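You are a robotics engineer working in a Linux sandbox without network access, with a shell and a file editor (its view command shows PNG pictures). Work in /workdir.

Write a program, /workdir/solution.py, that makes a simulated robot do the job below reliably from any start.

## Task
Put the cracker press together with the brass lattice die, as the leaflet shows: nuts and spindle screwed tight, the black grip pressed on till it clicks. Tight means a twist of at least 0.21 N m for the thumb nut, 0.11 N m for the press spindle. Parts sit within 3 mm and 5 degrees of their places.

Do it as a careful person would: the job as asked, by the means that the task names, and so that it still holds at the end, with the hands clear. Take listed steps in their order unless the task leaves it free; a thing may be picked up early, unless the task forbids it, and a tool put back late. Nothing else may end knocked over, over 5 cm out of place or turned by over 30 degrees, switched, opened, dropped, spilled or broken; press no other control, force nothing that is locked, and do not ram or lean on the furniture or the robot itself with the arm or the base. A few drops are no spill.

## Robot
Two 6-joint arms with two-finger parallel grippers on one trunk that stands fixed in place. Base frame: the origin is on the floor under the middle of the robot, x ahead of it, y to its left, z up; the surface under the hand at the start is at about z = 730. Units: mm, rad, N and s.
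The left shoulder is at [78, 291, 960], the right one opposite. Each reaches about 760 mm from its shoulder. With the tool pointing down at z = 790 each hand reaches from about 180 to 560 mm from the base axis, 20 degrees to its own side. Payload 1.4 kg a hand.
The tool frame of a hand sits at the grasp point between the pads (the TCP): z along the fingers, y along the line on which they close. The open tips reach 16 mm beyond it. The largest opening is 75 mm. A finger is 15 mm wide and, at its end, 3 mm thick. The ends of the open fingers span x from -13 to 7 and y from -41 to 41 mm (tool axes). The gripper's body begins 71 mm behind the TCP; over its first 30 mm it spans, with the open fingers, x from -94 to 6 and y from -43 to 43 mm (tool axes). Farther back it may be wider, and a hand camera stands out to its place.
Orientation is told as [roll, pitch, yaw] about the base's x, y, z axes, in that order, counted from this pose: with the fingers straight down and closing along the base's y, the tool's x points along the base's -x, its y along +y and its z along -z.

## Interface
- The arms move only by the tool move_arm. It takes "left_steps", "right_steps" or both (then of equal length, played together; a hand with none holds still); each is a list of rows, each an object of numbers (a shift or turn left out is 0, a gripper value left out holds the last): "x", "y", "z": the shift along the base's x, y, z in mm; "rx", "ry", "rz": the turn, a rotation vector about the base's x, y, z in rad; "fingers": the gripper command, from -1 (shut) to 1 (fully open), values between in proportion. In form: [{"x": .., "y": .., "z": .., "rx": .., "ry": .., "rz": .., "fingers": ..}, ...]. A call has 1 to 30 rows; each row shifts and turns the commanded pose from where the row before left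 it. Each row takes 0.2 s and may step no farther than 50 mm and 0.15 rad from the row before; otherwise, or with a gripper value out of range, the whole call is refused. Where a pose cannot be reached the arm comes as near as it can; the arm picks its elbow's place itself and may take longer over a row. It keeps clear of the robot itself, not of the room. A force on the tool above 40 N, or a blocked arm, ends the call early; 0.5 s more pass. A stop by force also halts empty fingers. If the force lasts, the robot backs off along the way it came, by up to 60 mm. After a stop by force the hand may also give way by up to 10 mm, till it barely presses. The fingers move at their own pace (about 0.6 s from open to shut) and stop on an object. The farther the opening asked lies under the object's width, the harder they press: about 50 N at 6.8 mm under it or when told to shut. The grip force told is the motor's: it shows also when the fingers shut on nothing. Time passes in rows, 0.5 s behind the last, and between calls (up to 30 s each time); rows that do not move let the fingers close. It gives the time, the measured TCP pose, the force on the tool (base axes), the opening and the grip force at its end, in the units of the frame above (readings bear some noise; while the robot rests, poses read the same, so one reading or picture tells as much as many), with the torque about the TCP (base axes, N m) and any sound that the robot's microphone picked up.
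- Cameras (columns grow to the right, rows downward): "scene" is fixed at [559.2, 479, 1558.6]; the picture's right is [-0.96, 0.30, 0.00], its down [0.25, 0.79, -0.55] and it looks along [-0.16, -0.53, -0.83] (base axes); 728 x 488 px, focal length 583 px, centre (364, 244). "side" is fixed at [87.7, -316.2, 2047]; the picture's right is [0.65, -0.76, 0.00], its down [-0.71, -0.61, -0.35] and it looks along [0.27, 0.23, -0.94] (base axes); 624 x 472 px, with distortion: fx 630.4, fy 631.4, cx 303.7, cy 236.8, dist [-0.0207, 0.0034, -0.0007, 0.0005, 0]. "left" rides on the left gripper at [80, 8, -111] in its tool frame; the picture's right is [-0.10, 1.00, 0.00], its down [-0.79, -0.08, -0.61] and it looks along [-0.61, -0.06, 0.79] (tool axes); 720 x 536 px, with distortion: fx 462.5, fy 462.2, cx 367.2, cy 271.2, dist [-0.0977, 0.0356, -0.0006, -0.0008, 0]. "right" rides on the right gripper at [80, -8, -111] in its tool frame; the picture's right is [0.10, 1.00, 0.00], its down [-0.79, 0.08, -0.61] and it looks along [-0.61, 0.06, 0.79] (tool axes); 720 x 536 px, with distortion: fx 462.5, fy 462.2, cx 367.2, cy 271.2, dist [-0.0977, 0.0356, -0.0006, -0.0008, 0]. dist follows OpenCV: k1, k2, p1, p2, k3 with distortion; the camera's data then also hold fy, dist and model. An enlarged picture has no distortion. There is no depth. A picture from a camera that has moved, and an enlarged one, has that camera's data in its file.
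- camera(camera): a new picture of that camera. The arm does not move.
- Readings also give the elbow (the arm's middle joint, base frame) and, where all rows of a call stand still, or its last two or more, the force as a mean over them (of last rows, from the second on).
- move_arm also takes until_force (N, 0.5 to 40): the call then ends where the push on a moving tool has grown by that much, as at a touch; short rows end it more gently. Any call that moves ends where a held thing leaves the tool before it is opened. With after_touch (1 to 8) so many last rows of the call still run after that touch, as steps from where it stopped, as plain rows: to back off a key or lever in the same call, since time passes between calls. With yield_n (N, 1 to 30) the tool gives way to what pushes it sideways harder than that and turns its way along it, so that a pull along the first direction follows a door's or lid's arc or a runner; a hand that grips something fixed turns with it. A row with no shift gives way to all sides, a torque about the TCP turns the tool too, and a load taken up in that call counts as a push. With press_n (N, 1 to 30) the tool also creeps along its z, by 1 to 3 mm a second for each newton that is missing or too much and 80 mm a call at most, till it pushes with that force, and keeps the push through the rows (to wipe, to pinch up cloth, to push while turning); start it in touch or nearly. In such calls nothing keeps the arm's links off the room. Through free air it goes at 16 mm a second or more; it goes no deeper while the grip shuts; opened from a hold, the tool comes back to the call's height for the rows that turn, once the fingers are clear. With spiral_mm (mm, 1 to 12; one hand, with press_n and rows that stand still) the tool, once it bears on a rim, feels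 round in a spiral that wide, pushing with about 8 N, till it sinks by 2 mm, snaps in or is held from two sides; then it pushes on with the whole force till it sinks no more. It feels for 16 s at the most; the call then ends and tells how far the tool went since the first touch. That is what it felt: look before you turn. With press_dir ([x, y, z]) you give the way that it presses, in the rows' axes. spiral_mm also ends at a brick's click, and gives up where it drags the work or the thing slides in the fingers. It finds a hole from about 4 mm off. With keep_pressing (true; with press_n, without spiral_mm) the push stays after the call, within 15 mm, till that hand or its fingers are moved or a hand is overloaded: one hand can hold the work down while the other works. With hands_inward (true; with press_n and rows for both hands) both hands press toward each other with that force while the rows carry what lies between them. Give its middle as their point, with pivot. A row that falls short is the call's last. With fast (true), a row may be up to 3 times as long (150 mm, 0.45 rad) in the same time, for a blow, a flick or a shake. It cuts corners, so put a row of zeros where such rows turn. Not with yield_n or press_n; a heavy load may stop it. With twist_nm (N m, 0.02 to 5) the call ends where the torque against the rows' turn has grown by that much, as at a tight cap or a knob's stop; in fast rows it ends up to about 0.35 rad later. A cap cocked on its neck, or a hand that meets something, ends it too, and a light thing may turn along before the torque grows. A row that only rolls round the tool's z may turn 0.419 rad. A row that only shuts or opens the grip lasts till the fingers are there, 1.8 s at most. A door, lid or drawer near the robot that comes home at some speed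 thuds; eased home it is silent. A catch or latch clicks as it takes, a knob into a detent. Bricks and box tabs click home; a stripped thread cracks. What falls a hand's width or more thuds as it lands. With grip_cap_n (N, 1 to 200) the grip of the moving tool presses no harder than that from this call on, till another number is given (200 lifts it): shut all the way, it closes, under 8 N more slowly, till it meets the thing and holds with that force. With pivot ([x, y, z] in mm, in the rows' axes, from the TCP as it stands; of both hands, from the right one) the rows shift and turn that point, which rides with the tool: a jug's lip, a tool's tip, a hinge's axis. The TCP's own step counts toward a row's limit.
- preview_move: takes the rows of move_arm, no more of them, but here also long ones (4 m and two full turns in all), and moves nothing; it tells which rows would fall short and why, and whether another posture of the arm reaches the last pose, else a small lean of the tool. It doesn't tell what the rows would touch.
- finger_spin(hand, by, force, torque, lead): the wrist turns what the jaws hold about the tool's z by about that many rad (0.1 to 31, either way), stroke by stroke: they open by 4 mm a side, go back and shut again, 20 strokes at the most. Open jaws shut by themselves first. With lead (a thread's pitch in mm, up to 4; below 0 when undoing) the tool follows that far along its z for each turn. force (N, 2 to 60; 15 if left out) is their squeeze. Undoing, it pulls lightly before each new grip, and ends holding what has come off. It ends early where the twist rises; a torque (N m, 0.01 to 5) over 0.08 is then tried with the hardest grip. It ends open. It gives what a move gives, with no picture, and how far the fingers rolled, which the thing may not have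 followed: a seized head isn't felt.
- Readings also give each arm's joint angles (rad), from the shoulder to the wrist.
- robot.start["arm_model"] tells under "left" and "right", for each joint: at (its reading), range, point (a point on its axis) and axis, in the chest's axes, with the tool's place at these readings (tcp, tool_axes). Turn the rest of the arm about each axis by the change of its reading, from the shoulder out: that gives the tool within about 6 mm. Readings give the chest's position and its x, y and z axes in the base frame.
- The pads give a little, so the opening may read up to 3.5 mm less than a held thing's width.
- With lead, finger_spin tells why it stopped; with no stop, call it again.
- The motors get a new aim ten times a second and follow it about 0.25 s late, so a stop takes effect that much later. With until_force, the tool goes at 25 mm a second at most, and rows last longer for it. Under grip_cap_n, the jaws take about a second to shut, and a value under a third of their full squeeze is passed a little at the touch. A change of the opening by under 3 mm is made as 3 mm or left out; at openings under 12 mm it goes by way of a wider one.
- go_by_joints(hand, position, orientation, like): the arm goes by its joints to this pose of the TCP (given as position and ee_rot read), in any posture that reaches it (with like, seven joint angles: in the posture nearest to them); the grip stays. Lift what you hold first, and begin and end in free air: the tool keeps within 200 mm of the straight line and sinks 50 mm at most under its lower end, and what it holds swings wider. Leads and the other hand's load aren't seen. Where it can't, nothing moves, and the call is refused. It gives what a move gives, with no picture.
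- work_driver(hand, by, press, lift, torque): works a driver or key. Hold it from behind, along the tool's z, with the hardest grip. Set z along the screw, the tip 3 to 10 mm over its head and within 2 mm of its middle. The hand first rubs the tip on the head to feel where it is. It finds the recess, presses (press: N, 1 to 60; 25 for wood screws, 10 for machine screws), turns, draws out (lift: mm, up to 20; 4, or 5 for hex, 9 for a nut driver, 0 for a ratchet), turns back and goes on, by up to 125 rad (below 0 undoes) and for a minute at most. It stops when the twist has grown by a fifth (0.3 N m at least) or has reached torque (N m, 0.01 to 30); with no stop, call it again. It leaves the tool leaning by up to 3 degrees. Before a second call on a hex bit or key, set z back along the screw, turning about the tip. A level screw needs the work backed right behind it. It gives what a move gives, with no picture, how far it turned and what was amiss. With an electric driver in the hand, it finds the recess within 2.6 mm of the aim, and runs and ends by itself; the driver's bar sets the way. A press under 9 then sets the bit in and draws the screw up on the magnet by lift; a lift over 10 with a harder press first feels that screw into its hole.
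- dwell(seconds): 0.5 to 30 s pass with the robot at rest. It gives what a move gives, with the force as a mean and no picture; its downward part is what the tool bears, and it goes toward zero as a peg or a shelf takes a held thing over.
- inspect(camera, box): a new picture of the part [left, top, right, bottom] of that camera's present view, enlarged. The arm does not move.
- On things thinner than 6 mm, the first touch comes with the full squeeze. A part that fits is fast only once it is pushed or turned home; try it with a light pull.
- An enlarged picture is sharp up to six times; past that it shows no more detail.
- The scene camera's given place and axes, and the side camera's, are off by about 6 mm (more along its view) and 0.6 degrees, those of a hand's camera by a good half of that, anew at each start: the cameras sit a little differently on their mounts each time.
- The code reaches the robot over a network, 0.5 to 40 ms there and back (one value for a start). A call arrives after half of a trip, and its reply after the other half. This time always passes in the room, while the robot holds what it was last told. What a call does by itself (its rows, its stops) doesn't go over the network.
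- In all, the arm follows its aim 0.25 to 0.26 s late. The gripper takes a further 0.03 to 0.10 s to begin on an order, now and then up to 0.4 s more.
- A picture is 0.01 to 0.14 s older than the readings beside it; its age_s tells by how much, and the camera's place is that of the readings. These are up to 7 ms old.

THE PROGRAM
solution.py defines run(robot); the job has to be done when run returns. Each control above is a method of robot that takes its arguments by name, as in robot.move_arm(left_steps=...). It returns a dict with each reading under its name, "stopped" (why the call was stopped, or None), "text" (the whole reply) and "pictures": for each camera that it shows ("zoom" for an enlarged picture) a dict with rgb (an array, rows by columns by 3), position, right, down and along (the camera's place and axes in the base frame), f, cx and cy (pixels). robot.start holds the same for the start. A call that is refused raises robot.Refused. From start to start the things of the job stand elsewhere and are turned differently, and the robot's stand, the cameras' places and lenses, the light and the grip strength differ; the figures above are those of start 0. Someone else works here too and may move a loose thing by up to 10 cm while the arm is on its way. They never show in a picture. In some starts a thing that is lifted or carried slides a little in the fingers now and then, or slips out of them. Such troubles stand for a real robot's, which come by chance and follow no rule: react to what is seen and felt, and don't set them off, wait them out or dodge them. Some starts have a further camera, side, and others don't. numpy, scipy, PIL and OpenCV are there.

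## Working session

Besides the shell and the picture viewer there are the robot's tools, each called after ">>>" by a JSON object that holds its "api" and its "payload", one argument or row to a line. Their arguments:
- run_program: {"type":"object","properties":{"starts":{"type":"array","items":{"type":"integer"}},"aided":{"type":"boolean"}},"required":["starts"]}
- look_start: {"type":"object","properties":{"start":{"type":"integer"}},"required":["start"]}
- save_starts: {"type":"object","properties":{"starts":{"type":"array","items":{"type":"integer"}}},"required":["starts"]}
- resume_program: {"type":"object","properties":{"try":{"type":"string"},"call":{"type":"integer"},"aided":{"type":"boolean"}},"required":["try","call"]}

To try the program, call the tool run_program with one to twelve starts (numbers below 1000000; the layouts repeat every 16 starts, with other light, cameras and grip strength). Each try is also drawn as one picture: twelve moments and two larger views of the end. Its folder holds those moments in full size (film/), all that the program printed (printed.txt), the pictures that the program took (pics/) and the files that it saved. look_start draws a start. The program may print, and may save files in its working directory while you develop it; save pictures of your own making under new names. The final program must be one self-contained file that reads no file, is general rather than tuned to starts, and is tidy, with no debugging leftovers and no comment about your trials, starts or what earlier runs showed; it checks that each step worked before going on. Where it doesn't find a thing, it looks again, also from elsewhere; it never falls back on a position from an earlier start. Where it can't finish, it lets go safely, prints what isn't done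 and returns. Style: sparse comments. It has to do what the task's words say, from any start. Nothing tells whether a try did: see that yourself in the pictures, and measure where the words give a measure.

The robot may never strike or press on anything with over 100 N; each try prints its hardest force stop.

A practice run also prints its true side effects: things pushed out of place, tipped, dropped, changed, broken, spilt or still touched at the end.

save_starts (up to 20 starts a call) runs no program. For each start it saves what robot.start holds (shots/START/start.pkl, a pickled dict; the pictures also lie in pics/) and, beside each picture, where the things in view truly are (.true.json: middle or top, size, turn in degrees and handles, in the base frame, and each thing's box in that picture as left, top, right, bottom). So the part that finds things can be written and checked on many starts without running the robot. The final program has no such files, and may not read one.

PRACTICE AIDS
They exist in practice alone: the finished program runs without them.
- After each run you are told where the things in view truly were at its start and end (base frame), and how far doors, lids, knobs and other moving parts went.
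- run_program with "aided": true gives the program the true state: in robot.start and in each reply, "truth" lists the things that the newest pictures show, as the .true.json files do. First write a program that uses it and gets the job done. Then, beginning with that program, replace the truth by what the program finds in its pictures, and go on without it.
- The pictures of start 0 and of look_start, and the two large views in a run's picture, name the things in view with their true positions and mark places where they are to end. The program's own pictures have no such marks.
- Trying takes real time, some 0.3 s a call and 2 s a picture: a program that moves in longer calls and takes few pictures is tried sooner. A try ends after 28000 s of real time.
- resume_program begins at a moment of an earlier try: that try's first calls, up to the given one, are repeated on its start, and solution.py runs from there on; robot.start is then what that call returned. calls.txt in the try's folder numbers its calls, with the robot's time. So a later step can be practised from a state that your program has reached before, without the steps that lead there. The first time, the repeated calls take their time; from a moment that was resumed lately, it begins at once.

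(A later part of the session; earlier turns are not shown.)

```bash
cd /workdir; ls; wc -l src/*.py; cat build.py; cat src/a_geo.py
```

```text
build.py
dev
pics
runs
shots
solution.py
src
src_bak1
start0
tmp
  420 src/a_geo.py
  100 src/b_parts.py
  272 src/c_arm.py
  179 src/d_cell.py
  294 src/e_find.py
  157 src/f_job.py
 1422 total
import glob,sys
def text(files): return "\n\n".join(open(f).read().strip("\n")+"\n" for f in files)
src=sorted(glob.glob('/workdir/src/[a-z]_*.py'))
open('/workdir/dev/core.py','w').write(text(src))
if len(sys.argv)>1 and sys.argv[1]=='final': open('/workdir/solution.py','w').write(__import__('re').sub(r'\n\n\n+( +)',r'\n\n\1',''.join(l for l in text(src).splitlines(True) if '# DEV' not in l)))
elif len(sys.argv)>1: open('/workdir/solution.py','w').write("import sys\nsys.path.insert(0,'/workdir/dev')\n"+open(sys.argv[1]).read())
import copy
import itertools
from functools import cached_property, lru_cache
from math import acos, atan2, cos, hypot, pi, sin

import cv2
import numpy as np
from numpy.linalg import inv, norm
from scipy.spatial import ConvexHull
from scipy.spatial.transform import Rotation

# ---------------------------------------------------------------- poses

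DOWN = np.diag([-1.0, 1.0, -1.0])
UP = np.array([0.0, 0.0, 1.0])
rad = np.radians


def P(*a):  # DEV
    import dbg  # DEV
    dbg.P(*a)  # DEV


def dd(A, B):  # DEV
    return np.r_[diff(A, B)[:3], np.degrees(diff(A, B)[3:])]  # DEV


def turn(v):
    return cv2.Rodrigues(np.asarray(v, float))[0]


def rotvec(R):
    return Rotation.from_matrix(R).as_rotvec()


def pose(R=None, p=(0, 0, 0)):
    T = np.eye(4)
    if R is not None:
        T[:3, :3] = R
    T[:3, 3] = p
    return T


def shift(x=0.0, y=0.0, z=0.0):
    return pose(None, (x, y, z))


def spin(angle):
    return pose(turn(angle * UP))


def tip(angle):
    return pose(turn([0, angle, 0]))


def apply(T, X):
    return np.asarray(X, float) @ T[:3, :3].T + T[:3, 3]


def nudge(T, d):
    return pose(turn(d[3:]) @ T[:3, :3], T[:3, 3] + d[:3])


def diff(A, B):
    return np.r_[A[:3, 3] - B[:3, 3], rotvec(A[:3, :3] @ B[:3, :3].T)]


def squared(T):
    u, _, v = np.linalg.svd(T[:3, :3])
    return pose(u @ v, T[:3, 3])


def between(a, b):
    """The smallest rotation that takes direction a to direction b."""
    w = np.cross(a, b)
    return turn(w / (norm(w) + 1e-12) * np.arctan2(norm(w), np.dot(a, b)))


def aim(heading, tilt):
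    """Tool axes: fingers closing level, tilted from straight down toward the heading."""
    return turn(heading * UP) @ turn([0, -tilt, 0]) @ DOWN


def lean(T):
    return np.arccos(np.clip(T[2, 2], -1, 1))


def wrap(a, period=2 * np.pi):
    return (a + period / 2) % period - period / 2


def spread(*sigmas):
    return np.diag(np.square(np.array(sigmas, float)))


# ---------------------------------------------------------------- shapes


class Solid:
    """A convex body (cylinder about z, or polytope) with bores along z, and the edges it shows."""

    def __init__(self, points, lines=(), circle=None, holes=(), opaque=True):
        self.points = np.array(points, float)
        self.lines, self.circle, self.holes, self.opaque = list(lines), circle, holes, opaque
        self.z = self.points[:, 2].min(), self.points[:, 2].max()
        self.centre = self.points.mean(0)
        self.radius = norm(self.points - self.centre, axis=1).max() + 2
        if circle:
            self.planes = np.array([[0, 0, -1, self.z[0]], [0, 0, 1, -self.z[1]]])
        elif opaque:
            self.planes = np.unique(ConvexHull(self.points).equations.round(5), axis=0)

    def blocks(self, P, D, far, skin):
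        along = D @ self.planes[:, :3].T
        t = -(P @ self.planes[:, :3].T + self.planes[:, 3] + skin) / np.where(abs(along) < 1e-9, 1e-9, along)
        a = np.maximum(np.where(along <= -1e-9, t, 0).max(1), 0)
        b = np.minimum(np.where(along > -1e-9, t, 1e9).min(1), far)
        if self.circle:
            lo, hi = tube_span(P, D, *self.circle[:2], self.circle[2] - skin)
            a, b = np.maximum(a, lo), np.minimum(b, hi)
        hit = b > a
        for x, y, r in self.holes:
            lo, hi = tube_span(P, D, x, y, r + skin)
            hit &= (lo > a) | (hi < b)
        return hit

    def skin(self, spacing):
        """Points all over the surface."""
        out = []
        for a, b, c in self.points[ConvexHull(self.points).simplices]:
            n = int(max(norm(a - b), norm(b - c), norm(c - a)) / spacing * 1.5) + 1
            i, j = np.triu_indices(n + 1)
            out.append(a + np.outer(i / n, b - a) + np.outer((n - j) / n, c - a))
        out = np.vstack([self.points, *out])
        return out[np.unique(np.round(out / spacing), axis=0, return_index=True)[1]]

    def distance(self, P):
        d = (self.planes[:, :3] @ P.T + self.planes[:, 3:]).max(0)
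        if self.circle:
            e = np.hypot(P[:, 0] - self.circle[0], P[:, 1] - self.circle[1]) - self.circle[2]
            d = np.where((d > 0) & (e > 0), np.hypot(d, e), np.maximum(d, e))
        for x, y, r in self.holes:
            d = np.maximum(d, r - np.hypot(P[:, 0] - x, P[:, 1] - y))
        return d


def tube_span(P, D, x, y, r):
    o = P[:, :2] - (x, y)
    a, b = (D[:, :2] ** 2).sum(1) + 1e-12, (o * D[:, :2]).sum(1)
    q = b * b - a * ((o * o).sum(1) - r * r)
    w = np.sqrt(np.maximum(q, 0))
    return np.where(q > 0, (-b - w) / a, 1e9), np.where(q > 0, (-b + w) / a, -1e9)


def ring_points(r, z, n, x=0.0, y=0.0, phase=0.0):
    t = phase + np.arange(n) * 2 * np.pi / n
    return np.c_[x + r * np.cos(t), y + r * np.sin(t), np.full(n, z)]


def disc(r, z0, z1, bore=0.0, x=0.0, y=0.0):
    points = np.vstack([ring_points(r, z, 16, x, y) for z in (z0, z1)])
    return Solid(points, circle=(x, y, r), holes=[(x, y, bore)] if bore else [])


def prism(corners, z0, z1, holes=()):
    low, top = ([(*c[:2], z) for c in corners] for z in (z0, z1))
    lines = [(f[i - 1], f[i]) for f in (low, top) for i in range(len(f))] + list(zip(low, top))
    return Solid(low + top, lines, holes=holes)


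def slab(hx, hy, z0, z1, holes=(), x=0.0, y=0.0):
    return prism([(x + hx, y + hy), (x - hx, y + hy), (x - hx, y - hy), (x + hx, y - hy)], z0, z1, holes)


def blank(solid):
    """A body that hides others but whose own edges are too soft to go by."""
    solid.lines = []
    return solid


def wire(points):
    return Solid(points, zip(points[:-1], points[1:]), opaque=False)


def outline(shape, eye, density):
    """Points and tangents on the edges that a shape may show to the eye."""
    P, D, lines = [], [], []
    for s in shape:
        lines += s.lines
        if s.circle:
            x, y, r = s.circle
            mid, half = atan2(eye[1] - y, eye[0] - x), acos(r / max(r, hypot(eye[0] - x, eye[1] - y)))
            lines += [[(x + r * cos(t), y + r * sin(t), z) for z in s.z] for t in (mid - half, mid + half)]
        for (x, y, r), z in itertools.product([*s.holes, s.circle] if s.circle else s.holes, s.z):
            n = max(12, int(2 * pi * r * density))
            P.append(ring_points(r, z, n, x, y))
            D.append(ring_points(1, 0, n, phase=pi / 2))
    a, b = np.array(lines, float).transpose(1, 0, 2)
    length = norm(b - a, axis=1)
    n = np.maximum(1, (length * density).astype(int))
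    i = np.repeat(np.arange(len(n)), n)
    t = (np.arange(len(i)) - (np.cumsum(n) - n)[i] + 0.5) / n[i]
    return np.vstack([*P, a[i] + t[:, None] * (b - a)[i]]), np.vstack([*D, (b - a)[i] / length[i, None]])


def hidden(shape, T, X, eye, skin):
    P = (X - T[:3, 3]) @ T[:3, :3]
    D = (eye - X) @ T[:3, :3]
    far = norm(D, axis=1)
    D /= far[:, None]
    out = np.zeros(len(P), bool)
    for s in shape:
        if s.opaque and (((s.centre - P) ** 2).sum(1) - np.einsum("ij,ij->i", s.centre - P, D) ** 2 < s.radius ** 2).any():
            out |= s.blocks(P, D, far, skin)
    return out


def finger_edges(gap):
    outer = [(7, 3.9, 11), (7, 5.2, 4), (7, 6.5, -4), (7, 10.4, -18.3), (7, 15.2, -30), (7, 19.4, -40.3)]
    inner = [(3, 0, 16), (-3, 0, 16), (-5.6, 0, 14.4), (-19.7, 0, -0.2), (-32.8, 0.6, -15.2)]
    return [wire([(x, s * (gap / 2 + y), z) for x, y, z in line]) for s in (1, -1) for line in (outer, inner)]


@lru_cache(maxsize=None)
def hand_shape(gap):
    tip = [(x, y, z) for z, t, xs in ((16, 3.3, (5, -4)), (11, 4, (7, -9)), (-5, 6.7, (7, -24))) for x in xs for y in (0, t)]
    mid = [(x, y, z) for z, t, xs in ((-5, 6.7, (7, -24)), (-42, 20.5, (7, -59))) for x in xs for y in (0, t)]
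    root = [(x, y, z) for z, t, xs in ((-42, 20.5, (7, -59)), (-55, 25, (7, -94)), (-68, 25, (7, -94))) for x in xs
            for y in (0, t if x > -70 else 16)]
    fingers = [Solid([(x, s * (gap / 2 + y), z) for x, y, z in piece]) for piece in (tip, mid, root) for s in (1, -1)]
    return fingers + [slab(50, 43, -88, -60, x=-44), disc(30, -180, -88, x=-44)]


@lru_cache(maxsize=None)
def hand_cloud(gap):
    solids = hand_shape(gap) + [slab(16, 24, -130, -96, x=82), slab(35, 12, -125, -105, x=35), slab(60, 32, -215, -130, x=-72)]
    return np.vstack([s.skin(4 if s.z[1] > -50 else 7 if s.z[1] > -90 else 10) for s in solids])


# ---------------------------------------------------------------- pictures


class View:
    def __init__(self, picture, T=None):
        self.rgb = picture["rgb"]
        self.h, self.w = self.rgb.shape[:2]
        axes = np.array([picture[k] for k in ("right", "down", "along")]).T
        self.T = squared(pose(axes, picture["position"])) if T is None else T
        self.f = np.array([picture["f"], picture.get("fy", picture["f"])])
        self.c = np.array([picture["cx"], picture["cy"]]) - 0.5
        self.dist = np.array(picture.get("dist", np.zeros(5)), float)
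        self.tone = cv2.GaussianBlur(16 * np.sqrt(self.rgb.astype(np.float32) + 8), (0, 0), 0.7)
        self.covers = []

    @property
    def eye(self):
        return self.T[:3, 3]

    def pixel(self, X):
        C = (np.asarray(X) - self.eye) @ self.T[:3, :3]
        x, y = (np.clip(C[..., i] / np.maximum(C[..., 2], 1), -1.5, 1.5) for i in (0, 1))
        k1, k2, p1, p2, k3 = self.dist
        r = x * x + y * y
        g = 1 + r * (k1 + r * (k2 + r * k3))
        return np.stack([x * g + 2 * p1 * x * y + p2 * (r + 2 * x * x),
                         y * g + p1 * (r + 2 * y * y) + 2 * p2 * x * y], -1) * self.f + self.c

    def ray(self, uv):
        K = np.array([[self.f[0], 0, self.c[0]], [0, self.f[1], self.c[1]], [0, 0, 1]])
        n = cv2.undistortPoints(np.asarray(uv, float).reshape(-1, 1, 2), K, self.dist).reshape(-1, 2)
        return np.c_[n, np.ones(len(n))] @ self.T[:3, :3].T

    def on_level(self, uv, z):
        d = self.ray(uv)
        return self.eye + d * ((z - self.eye[2]) / d[:, 2])[:, None]

    def inside(self, uv, margin=3):
        return (uv > margin).all(-1) & (uv < (self.w - 1 - margin, self.h - 1 - margin)).all(-1)

    def showing(self, mask):
        """The same view with a mask in place of the picture."""
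        v = copy.copy(self)
        v.__dict__.pop("grain", None)
        v.tone = 50 * cv2.GaussianBlur(mask.astype(np.float32), (0, 0), 1)[..., None].repeat(3, 2)
        return v

    def lean(self):  # DEV
        v = copy.copy(self)  # DEV
        v.__dict__.pop("grain", None)  # DEV
        v.tone = v.flow = v.busy = v.tints = None  # DEV
        return v  # DEV

    def paint(self, shape, T, scale=1.0):
        mask = np.zeros((int(self.h * scale), int(self.w * scale)), np.uint8)
        for s in shape:
            if s.opaque:
                uv = np.round(self.pixel(apply(T, s.points)) * scale * 8).astype(np.int32)
                cv2.fillConvexPoly(mask, cv2.convexHull(uv), 1, 8, 3)
        return mask

    def covered(self):
        mask = np.zeros((self.h, self.w), np.uint8)
        for shape, T in self.covers:
            mask |= self.paint(shape, T)
        return cv2.dilate(mask, np.ones((5, 5)))

    @cached_property
    def grain(self):
        """Edge strength and direction (as a doubled angle) at each pixel."""
        gx, gy = cv2.Sobel(self.tone, -1, 1, 0) / 8, cv2.Sobel(self.tone, -1, 0, 1) / 8
        a, b, c = (np.einsum("ijk,ijk->ij", u, v) for u, v in ((gx, gx), (gy, gy), (gx, gy)))
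        return np.dstack([a - b, 2 * c]) / (a + b + 12)[..., None]

    def red(self):
        r, g, b = cv2.split(cv2.GaussianBlur(self.rgb.astype(np.float32), (0, 0), 1) + 4)
        return (r > 2.1 * g) & (b > 0.7 * g)


def sample(image, uv):
    uv = np.asarray(uv, np.float32)
    grid = uv.reshape(-1, uv.shape[-2], 2)
    out = cv2.remap(image, grid[..., 0], grid[..., 1], cv2.INTER_LINEAR, borderMode=cv2.BORDER_REPLICATE)
    return out.reshape(uv.shape[:-1] + image.shape[2:])


def bare_edges(view, shape, T, step):
    """Edge points that the shape itself does not hide: in space, in the picture, and their normals there."""
    eye = apply(inv(T), view.eye)
    P, D = outline(shape, eye, min(2.0, view.f[0] / norm(eye) / step))
    X = apply(T, P)
    ok = ~hidden(shape, T, X, view.eye, 0.15)
    uv = view.pixel(X[ok])
    t = view.pixel(X[ok] + 0.1 * D[ok] @ T[:3, :3].T) - uv
    return X[ok], uv, t[:, ::-1] * (-1, 1) / (norm(t, axis=1)[:, None] + 1e-12)


def visible_edges(view, shape, T, others=(), step=4.0):
    X, uv, normal = bare_edges(view, shape, T, step)
    ok = view.inside(uv)
    for other, at in [*others, *view.covers]:
        ok[ok] = ~hidden(other, at, X[ok], view.eye, -0.7)
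    return X[ok], uv[ok], normal[ok]


def nearest_edges(view, uv, normal, sigma):
    """For each point: how far along its normal the likeliest picture edge lies, and how clear it is."""
    reach = int(np.ceil(2.5 * sigma)) + 1
    grid = uv[:, None] + np.arange(-reach - 1, reach + 2)[None, :, None] * normal[:, None]
    side = np.c_[normal[:, 1], -normal[:, 0]][:, None]
    line = sum(sample(view.tone, grid + a * side) for a in (-1.2, 0, 1.2)) / 3
    G = norm(line[:, 2:] - line[:, :-2], axis=2) / 2
    left, mid, right = G[:, :-2], G[:, 1:-1], G[:, 2:]
    peak = (mid >= left) & (mid > right)
    off = np.arange(1 - reach, reach) + peak * 0.5 * (left - right) / np.minimum(left - 2 * mid + right, -1e-6)
    clear = peak * mid ** 2 / (mid ** 2 + 16)
    pick = np.arange(len(uv)), (clear * mid ** 0.3 * np.exp(-0.5 * (off / sigma) ** 2)).argmax(1)
    return off[pick], clear[pick]


def pixel_jacobian(view, X, origin):
    G = np.stack([(view.pixel(X + 0.05 * e) - view.pixel(X)) / 0.05 for e in np.eye(3)], 2)
    return np.concatenate([G, np.cross((X - origin)[:, None], G)], 2)


def edge_jacobian(view, X, normal, origin):
    return (pixel_jacobian(view, X, origin) * normal[..., None]).sum(1)


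def fit(views, shape, T, cov, sigmas=(4, 3, 2, 1.5, 1, 1), others=(), mean=None):
    """Pull a shape's pose onto the pictures' edges. Gives pose, share of edges found, covariance."""
    mean = T if mean is None else mean
    prior = inv(cov)
    score, H = 0.0, np.zeros((6, 6))
    for sigma in sigmas:
        rows = []
        for v in views:
            X, uv, normal = visible_edges(v, shape, T, others)
            if len(X) >= 6:
                rows.append((edge_jacobian(v, X, normal, T[:3, 3]), *nearest_edges(v, uv, normal, sigma)))
        if not rows:
            return T, 0.0, cov
        A, off, clear = (np.concatenate(c) for c in zip(*rows))
        d, pull = np.zeros(6), prior @ diff(T, mean)
        for _ in range(5):
            w = clear / (1 + ((off - A @ d) / (0.6 * sigma)) ** 2) ** 2 / (2 * sigma ** 2)
            H = (A * w[:, None]).T @ A
            d = np.linalg.solve(H + prior, A.T @ (w * off) - pull)
        T = nudge(T, d)
        score = float(np.sum(clear * (abs(off - A @ d) < 1)) / (len(off) + 8))
    return T, score, inv(H + prior)


def locate(view, shape, T, cov, others=(), tries=4):
    """Like fit, but searches all poses that the covariance allows."""
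    X, uv, normal = visible_edges(view, shape, T, others)
    if len(X) < 12:
        return T, 0.0, cov
    X, uv, normal = (a[::len(X) // 160 + 1] for a in (X, uv, normal))
    J, root = pixel_jacobian(view, X, T[:3, 3]), np.linalg.cholesky(cov)
    _, sizes, axes = np.linalg.svd((J @ root).reshape(-1, 6) / np.sqrt(len(X)), full_matrices=False)
    step = 2.5
    while np.prod(2 * np.floor(3 * sizes / step) + 1) > 12000:
        step *= 1.15
    steps = [np.arange(-n, n + 1) * step for n in np.floor(3 * sizes / step)]
    grid = np.stack(np.meshgrid(*steps), -1).reshape(-1, 6)
    grid = grid[norm(grid / sizes, axis=1) < 3.4]
    moves = (grid / sizes) @ axes @ root.T
    field = sample(cv2.GaussianBlur(view.grain, (0, 0), 0.55 * step), uv + np.einsum("nij,mj->mni", J, moves))
    merit = np.einsum("mni,ni->m", field, doubled(normal)) * np.exp(-0.02 * ((grid / sizes) ** 2).sum(1))
    sigmas = [*np.geomspace(step, 1, int(3.5 * np.log(step)) + 2), 1]
    found, least = [], 0.7 * merit.max()
    while len(found) < tries and merit.max() >= least and np.isfinite(merit.max()) or not found:
        i = merit.argmax()
        found.append(fit([view], shape, nudge(T, moves[i]), cov, sigmas, others, T))
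        merit[norm(grid - grid[i], axis=1) < 1.8 * step] = -np.inf
    return max(found, key=lambda f: f[1] - 0.003 * diff(f[0], T) @ np.linalg.solve(cov, diff(f[0], T)))


def doubled(normal):
    return np.stack([normal[..., 0] ** 2 - normal[..., 1] ** 2, 2 * normal[..., 0] * normal[..., 1]], -1)
```

```bash
cd /workdir; cat src/b_parts.py src/c_arm.py
```

```text
# ---------------------------------------------------------------- the press

PAD = np.array([0.0, 0.0, 13.0])
ROD, ROD_TOP = 60.0, 209.5

STAND = [blank(slab(55, 85, 0, 14)), slab(37.9, 77.8, 60.5, 72, [(0, 0, 20.2)]),
         *[disc(12.5, 13, 62, y=y) for y in (ROD, -ROD)], *[disc(3.7, 72, 208.4, y=y) for y in (ROD, -ROD)]]
YOKED = STAND + [slab(15, 76, 177, 189, [(0, ROD, 4.75), (0, -ROD, 4.75), (0, 0, 6.8)])]


class Kind:
    """A part: its shape (upright, foot at z = 0), its looks, how it is gripped and where it belongs on the stand."""

    width = pad = seat = entry = weight = drop = sides = lies = 0
    squeeze, depth, tilt, marks, least = 200, PAD[2], rad(25), [], 0.4

    def __init__(self, name, shape, **facts):
        self.name, self.shape = name, shape
        self.__dict__.update(facts)
        self.cloud = np.vstack([s.skin(5) for s in shape if s.opaque])
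        self.low, self.high = self.cloud.min(0), self.cloud.max(0)
        self.height, self.middle = self.high[2], (self.low + self.high) / 2
        self.size = max(self.high - self.low)
        self.hover = min(self.height - self.pad, 20) + 25

    def distance(self, P):
        return np.min([s.distance(P) for s in self.shape if s.opaque], axis=0)

    @cached_property
    def core(self):
        P = np.mgrid[tuple(slice(a + 1.5, b, 2.5) for a, b in zip(self.low, self.high))].reshape(3, -1).T
        P = P[self.distance(P) < -1.2]
        return P[::len(P) // 150 + 1]

    def __reduce__(self):  # DEV
        return next(k for k, v in globals().items() if v is self)  # DEV


def die_shape():
    return [disc(19.5, 0, 8), disc(29, 8, 16), disc(22.4, 16, 32), disc(21.3, 32, 34.2)]


def lobes(r, z):
    points = ring_points(r, z, 36)
    points[:, :2] *= 1 + 0.04 * np.cos(np.arange(36) * pi / 3)[:, None]
    return wire([*points, points[0]])


def streaks(r, z0, z1, n):
    return [wire(ends) for ends in zip(ring_points(r, z0, n), ring_points(r, z1, n))]


def ridges(r, levels):
    return [wire([*ring_points(r, z, 8), (r, 0, z)]) for z in levels]


# Tints: logarithms of brightness, red over green and green over blue, against the board's.
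BRASS, STEEL, BLACK = (-0.45, 0.12, 0.62), (-0.15, -0.13, -0.26), (-0.92, -0.15, -0.3)

DIE = Kind("lattice die", die_shape(), tint=BRASS, width=44.6, pad=24, seat=64, entry=8, weight=3.3)
STAR = Kind("star die", die_shape(), tint=STEEL)
RING = Kind("sealing ring", [disc(29, 0, 8, 23.2)], tint=(-0.45, 0.55, 0.3), width=58, pad=6.2, seat=80, entry=18, squeeze=4)
BARREL = Kind("barrel", [disc(27, 0, 80, 23)], tint=(-0.45, 0.02, 0.0), width=54, pad=60, seat=88, entry=10, weight=3.0)
PISTON = Kind("piston", [disc(22, 0, 26), disc(9, 26, 50)], tint=(0.05, -0.14, -0.25),
              width=18, pad=44, seat=98, entry=70, weight=0.7, drop=21)
COLLAR = Kind("collar", [disc(22.3, 0, 6, 12), disc(29, 6, 15, 12)], tint=BLACK, width=58, pad=11.5, seat=162, entry=6, weight=0.8)
YOKE = Kind("yoke", [slab(76, 15, 0, 12, [(ROD, 0, 4.75), (-ROD, 0, 4.75), (0, 0, 6.8)])], tint=(-0.9, 0.8, -0.24),
            width=30, pad=6.5, seat=177, entry=32.5, weight=4.0, sides=2)
NUT = Kind("thumb nut", [disc(9, 0, 3, 4.2), disc(14.8, 3, 14, 4.2)], tint=BRASS, least=0.35,
           width=29.4, pad=8.5, seat=189, entry=20.5, weight=0.7, drop=7.3, turn_at=12, pitch=1.25)
SPINDLE = Kind("spindle", [disc(5.9, 0, 21), disc(14, 21, 42), disc(6, 42, 58)], tint=STEEL, lies=pi / 2, least=0.3,
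               marks=streaks(14, 22, 41, 14) + streaks(6, 44, 57, 7) + ridges(6.4, range(2, 19, 3)),
               width=28, pad=31.5, seat=168, entry=21, weight=1.2, depth=8, tilt=rad(65), drop=9.3, turn_at=35, pitch=1.75)
GRIP = Kind("grip", [disc(12.7, 0, 16), blank(prism(ring_points(26.5, 0, 12), 16.7, 26.4)),
                     blank(prism(ring_points(23, 0, 12), 26, 29.4)), lobes(27.2, 16.7), lobes(27.2, 26.4), lobes(24.3, 29.5)],
            tint=BLACK, least=0.35, width=54, pad=21.5, seat=212, entry=14, weight=0.5)
SOCKET = Kind("socket", [disc(14.2, 0, 22, 6.6)], tint=(-0.4, 0.08, 0.1))
FRAME = Kind("press stand", STAND)
LEAFLET = Kind("leaflet", [Solid([(x, y, z) for x, z in ((148, 0), (330, 270), (360, 270), (360, 0)) for y in (-218, 218)])])


class Thing:
    def __init__(self, kind, T, merit=0.0):
        self.kind, self.T, self.merit = kind, T, merit

    @property
    def middle(self):
        return apply(self.T, self.kind.middle)

    def clearance(self, P, enough):
        """The least distance to the points, which are given as rows x, y, z."""
        reach = abs(self.T[:3, :3]) @ (self.kind.high - self.kind.middle) + enough
        for i, mid in zip((2, 1, 0), self.middle[::-1]):
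            P = P[:, abs(P[i] - mid) < reach[i]]
            if not P.size:
                return enough
        return self.kind.distance((P.T - self.T[:3, 3]) @ self.T[:3, :3]).min()

    def overlaps(self, other):
        return other.clearance(apply(self.T, self.kind.cloud).T, 0) < -3.5
# ---------------------------------------------------------------- arms

LIMITS = np.array([[-2.5, 2.5], [-1.45, 1.98], [0.48, 2.95], [-1.48, 1.48], [0.2, 2.94], [-1.98, 1.98]])
UPPER, FORE, BEND, WRIST, TOOL = 264.0, hypot(60, 245), atan2(60, 245), 74.0, np.array([44.0, 0.0, 166.3])

# What the readings miss: joint offsets, joint play, sag per mm of lever, base shift, camera mount.
OFFSET, PLAY, SAG, BASE, MOUNT = slice(0, 6), slice(6, 12), slice(12, 18), slice(18, 21), slice(21, 27)
SAG_MEAN = rad([0, 0.0007, 0.001, 0.006, 0.003, 0])
PLAY_SIZE = rad([0.14, 0.1, 0.1, 0.2, 0.22, 0.2])
STIFFNESS = 1000 * np.array([80.0, 80, 80, 10, 10, 10])
STICK = 0.004
ERROR_SIZE = np.r_[rad([1.5, 1.2, 1.2, 2, 2, 2]), PLAY_SIZE, 0.7 * SAG_MEAN + 1e-7, 11, 11, 3, [0.5] * 3, [0.008] * 3]
FLOOR = spread(0.1, 0.1, 0.1, 0.001, 0.001, 0.001)


class Trouble(Exception):
    """A step did not work."""


class NoWay(Trouble):
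    """A move was not begun for want of room."""


class Stopped(Trouble):
    """The robot ended a move early."""


class Chain:
    """Closed-form kinematics: a yaw joint, three pitch joints and a two-joint wrist."""

    def __init__(self, side, chest):
        self.s = s = -1 if side == "left" else 1
        self.base = np.array(chest) + (60, -300 * s, 0)
        self.rest = np.array([[1.0, 0, 0], [0, 0, s], [0, -s, 0]])

    def fk(self, q):
        a, b, c = q[1], q[1] + q[2] - BEND, q[1] + q[2] + q[3]
        yaw = turn([0, 0, self.s * q[0]])
        wrist = [20 + UPPER * sin(a) + FORE * sin(b) + WRIST * sin(c), 0, UPPER * cos(a) + FORE * cos(b) + WRIST * cos(c)]
        R = yaw @ turn([0, c, 0]) @ turn([self.s * q[4], 0, 0]) @ turn([0, q[5], 0]) @ self.rest
        return pose(R, self.base + yaw @ wrist + R @ TOOL)

    def ik(self, T):
        x, y, z = T[:3, 3] - T[:3, :3] @ TOOL - self.base
        yaw = atan2(y, x)
        M = turn([0, 0, -yaw]) @ T[:3, :3] @ self.rest.T
        c = atan2(self.s * M[0, 1], self.s * M[2, 1])
        r, z = hypot(x, y) - 20 - WRIST * sin(c), z - WRIST * cos(c)
        elbow = acos(np.clip((r * r + z * z - UPPER ** 2 - FORE ** 2) / (2 * UPPER * FORE), -1, 1))
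        a = atan2(r, z) - atan2(FORE * sin(elbow), UPPER + FORE * cos(elbow))
        return np.array([self.s * yaw, a, elbow + BEND, wrap(c - a - elbow - BEND), acos(np.clip(M[1, 1], -1, 1)),
                         atan2(self.s * M[1, 0], -self.s * M[1, 2])])

    def jacobian(self, q):
        """For the point between the pads."""
        T = self.fk(q)
        out = np.zeros((6, 6))
        for i, d in enumerate(1e-5 * np.eye(6)):
            step = (self.fk(q + d) - T) / 1e-5
            W = step[:3, :3] @ T[:3, :3].T
            out[:, i] = *apply(step, PAD), W[2, 1], W[0, 2], W[1, 0]
        return out

    def links(self, q):
        """Points along the forearm and wrist."""
        a, b, c = q[1], q[1] + q[2] - BEND, q[1] + q[2] + q[3]
        elbow, fore, wrist = (n * np.array([sin(t), 0, cos(t)]) for n, t in ((UPPER, a), (FORE, b), (WRIST, c)))
        points = [elbow + t * fore for t in np.linspace(0, 1, 9)] + [elbow + fore + t * wrist for t in (0.5, 1)]
        return self.base + (np.array(points) + (20, 0, 0)) @ turn([0, 0, self.s * q[0]]).T

    def levers(self, q):
        """How far the hand's weight hangs out from each joint."""
        a, b, c = q[1], q[1] + q[2] - BEND, q[1] + q[2] + q[3]
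        hand = (WRIST + 36 * sin(q[4])) * sin(c)
        return np.array([0, UPPER * sin(a) + FORE * sin(b) + hand, FORE * sin(b) + hand, hand, -36 * cos(q[4]) * cos(c), 0])


def slack(q):
    return min((q - LIMITS[:, 0]).min(), (LIMITS[:, 1] - q).min())


def eased(length):
    n = max(1, int(np.ceil(1.5 * length)))
    t = np.arange(1, n + 1) / n
    return t * t * (3 - 2 * t)


class Arm:
    """Moves and sees in the true frame of the stand, learning what its readings miss."""

    def __init__(self, cell, side):
        self.cell, self.side = cell, side
        self.chain = Chain(side, cell.now["chest position"])
        self.forget()
        self.mount, self.cmd = np.eye(4), self.read
        self.goal, self.trim, self.push = self.q, np.zeros(6), np.zeros(6)
        self.load = None

    def forget(self):
        self.x, self.P = np.zeros(len(ERROR_SIZE)), spread(*ERROR_SIZE)
        self.x[SAG] = SAG_MEAN

    def reading(self, name):
        return np.array(self.cell.now[f"{self.side}_{name}"])

    @property
    def read(self):
        return pose(Rotation.from_euler("xyz", self.reading("ee_rot")).as_matrix() @ DOWN, self.reading("position"))

    @property
    def q(self):
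        return self.chain.ik(self.read)

    @property
    def gap(self):
        return float(self.reading("finger_gap"))

    @property
    def tool(self):
        return self.tool_at(self.q)

    def tool_at(self, q, x=None):
        x = self.x if x is None else x
        return shift(*x[BASE]) @ self.chain.fk(q + x[OFFSET] + x[PLAY] + x[SAG] * self.chain.levers(q))

    def joints_for(self, T):
        q = self.chain.ik(shift(*-self.x[BASE]) @ T) - self.x[OFFSET] - self.x[PLAY]
        return q - self.x[SAG] * self.chain.levers(q)

    # ------------------------------------------------------------ seeing

    def find_fingers(self, picture):
        """Learn how the camera sits on the hand from where the fingers show."""
        view = View(picture)
        view.T = inv(self.read) @ view.T
        dark = view.showing(cv2.GaussianBlur(view.rgb.max(2), (0, 0), 1.5) < 75)
        shape, cov, found = finger_edges(self.gap), spread(8, 8, 8, 0.006, 0.006, 0.006), []
        for depth in (-8, 0, 8):
            T = fit([dark], shape, shift(*depth * view.T[:3, 2]), cov, (20, 14, 10, 6, 4), mean=np.eye(4))[0]
            found.append(fit([view], shape, T, cov, mean=np.eye(4)))
        T, score, _ = max(found, key=lambda f: f[1])
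        self.mount = inv(T)
        return score

    def eye_at(self, view, x):
        return self.tool_at(view.q, x) @ nudge(np.eye(4), x[MOUNT]) @ self.mount @ view.on_hand

    def refresh(self, view):
        view.T, view.tool = self.eye_at(view, self.x), self.tool_at(view.q)
        other = self.cell.other(self)
        view.covers = [(hand_shape(view.gap), view.tool), (hand_shape(round(other.gap)), other.tool)]
        return view

    def view_of(self, picture):
        view = View(picture)
        view.q, view.on_hand, view.gap = self.q, inv(self.read) @ view.T, round(self.gap)
        return self.refresh(view)

    def look(self, box=None):
        if box is None:
            return self.view_of(self.cell.call("camera", camera=self.side)["pictures"][self.side])
        return self.view_of(self.cell.call("inspect", camera=self.side, box=box)["pictures"]["zoom"])

    def slope(self, model, x):
        """A pose that depends on the errors x, and its derivative."""
        here = model(x)
        return here, np.array([diff(model(x + d), here) for d in 0.01 * np.diag(ERROR_SIZE)]).T / (0.01 * ERROR_SIZE)

    def doubt(self, model, P=None):
        J = self.slope(model, self.x)[1]
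        return J @ (self.P if P is None else P) @ J.T + FLOOR

    def seeming(self, view, T):
        return lambda x: view.T @ inv(self.eye_at(view, x)) @ T

    def carrying(self, x):
        return self.tool_at(self.q, x) @ self.load.T

    def learn(self, model, view, shape, others=(), least=0.5):
        """Correct the errors by where the view shows a shape whose pose there is model(errors)."""
        T = model(self.x)
        seen, score, left = locate(view, shape, T, self.doubt(model), others)
        if 0 < score < 0.65:
            loose = self.P.copy()
            loose[PLAY, PLAY] += spread(*3 * PLAY_SIZE)
            again = locate(view, shape, T, self.doubt(model, loose), others)
            if again[1] > max(least, score + 0.08):
                (seen, score, left), self.P = again, loose
        if score > least:
            x = self.x
            for _ in range(2):
                expected, J = self.slope(model, x)
                gain = self.P @ J.T @ inv(J @ self.P @ J.T + FLOOR)
                x = self.x + gain @ (diff(seen, expected) + J @ (x - self.x))
            self.x, self.P = x, self.P - gain @ J @ self.P + gain @ left @ gain.T
        return score

    def anchor(self, view, shape, T, others=(), least=0.5):
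        score = self.learn(self.seeming(view, T), view, shape, others, least)
        self.refresh(view)
        return score

    def age(self, moved):
        """Play is taken up anew as the joints move or their load changes."""
        keep = np.ones(len(self.x))
        keep[PLAY] = 0.9 * np.exp(-abs(moved) / 0.1)
        self.x = self.x * keep
        self.P = self.P * np.outer(keep, keep) + np.diag((1 - keep ** 2) * ERROR_SIZE ** 2)

    # ------------------------------------------------------------ moving

    def run(self, rows, **options):
        before = self.q
        for i in range(0, len(rows), 30):
            stopped = self.cell.call("move_arm", **{f"{self.side}_steps": rows[i:i + 30]}, **options)["stopped"]
            if stopped:
                self.cmd, self.goal, self.trim, self.push = self.read, self.q, np.zeros(6), np.zeros(6)
                break
        self.age(self.q - before)
        if stopped:
            raise Stopped(stopped)

    def follow(self, qs, push=None, **options):
        """Run through joint angles while the wrench that the hand exerts (N, N mm) goes over to push."""
        push = self.push if push is None else np.r_[push, np.zeros(6 - len(push))]
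        weight = np.r_[self.load.kind.weight * UP if self.load else np.zeros(3), 0, 0, 0]
        rows = []
        for i, q in enumerate(qs):
            self.trim = np.clip(self.trim + q - self.goal, np.minimum(self.trim, -STICK), np.maximum(self.trim, STICK))
            wrench = weight + push + (self.push - push) * (1 - (i + 1) / len(qs))
            T = self.chain.fk(q + self.trim + self.chain.jacobian(q).T @ wrench / STIFFNESS)
            d = diff(T, self.cmd)
            n = int(max(norm(d[:3]) / 49, norm(d[3:]) / 0.148)) + 1
            rows += [dict(zip(("x", "y", "z", "rx", "ry", "rz"), map(float, d / n)))] * n
            self.cmd, self.goal = T, q
        self.age(self.chain.jacobian(q).T @ (push - self.push) / 5000)
        self.push = push
        return self.run(rows, **options)

    def glide(self, legs):
        qs, a = [], self.goal
        for b, pace in legs:
            path = [self.chain.fk(a + t * (b - a)) for t in np.linspace(0, 1, 5)]
            d = np.array([diff(v, u) for u, v in zip(path, path[1:])])
            length = max(norm(d[:, :3], axis=1).sum(), 320 * norm(d[:, 3:], axis=1).sum()) / pace
            qs += [a + t * (b - a) for t in eased(length)] + [b]
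            a = b
        return self.follow(qs, ())

    def reach(self, T, push=(), pace=12.0, rows=1):
        """Go straight to a pose."""
        start = self.tool_at(self.goal)
        d = diff(T, start)
        steps = eased(max(norm(d[:3]) / pace, 300 * norm(d[3:]) / pace, rows / 1.5))
        return self.follow([self.joints_for(nudge(start, t * d)) for t in steps], push)

    def fingers(self, gap, **options):
        return self.run([{"fingers": float(np.clip(gap / 37.5 - 1, -1, 1))}], **options)

    def settle(self, goal, within=0.5, point=PAD, tries=6):
        """Creep up on a pose against the joints' friction."""
        for _ in range(tries):
            error = diff(goal @ shift(*point), self.tool @ shift(*point))
            if norm(error[:3]) < within and norm(error[3:]) < within / 60:
                return True
            q = self.joints_for(goal)
            miss, lead = q - self.q, self.goal + self.trim - self.q
            way = np.sign(miss) * (abs(miss) > within / np.array([700, 700, 500, 330, 250, 120]))
            aim_at = self.goal + self.trim + 0.8 * miss * abs(way) + way * np.clip(0.002 - way * lead, 0, 0.006)
            self.goal, self.trim = q, np.clip(aim_at - q, -0.03, 0.03)
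            self.follow([q])
        return False
```

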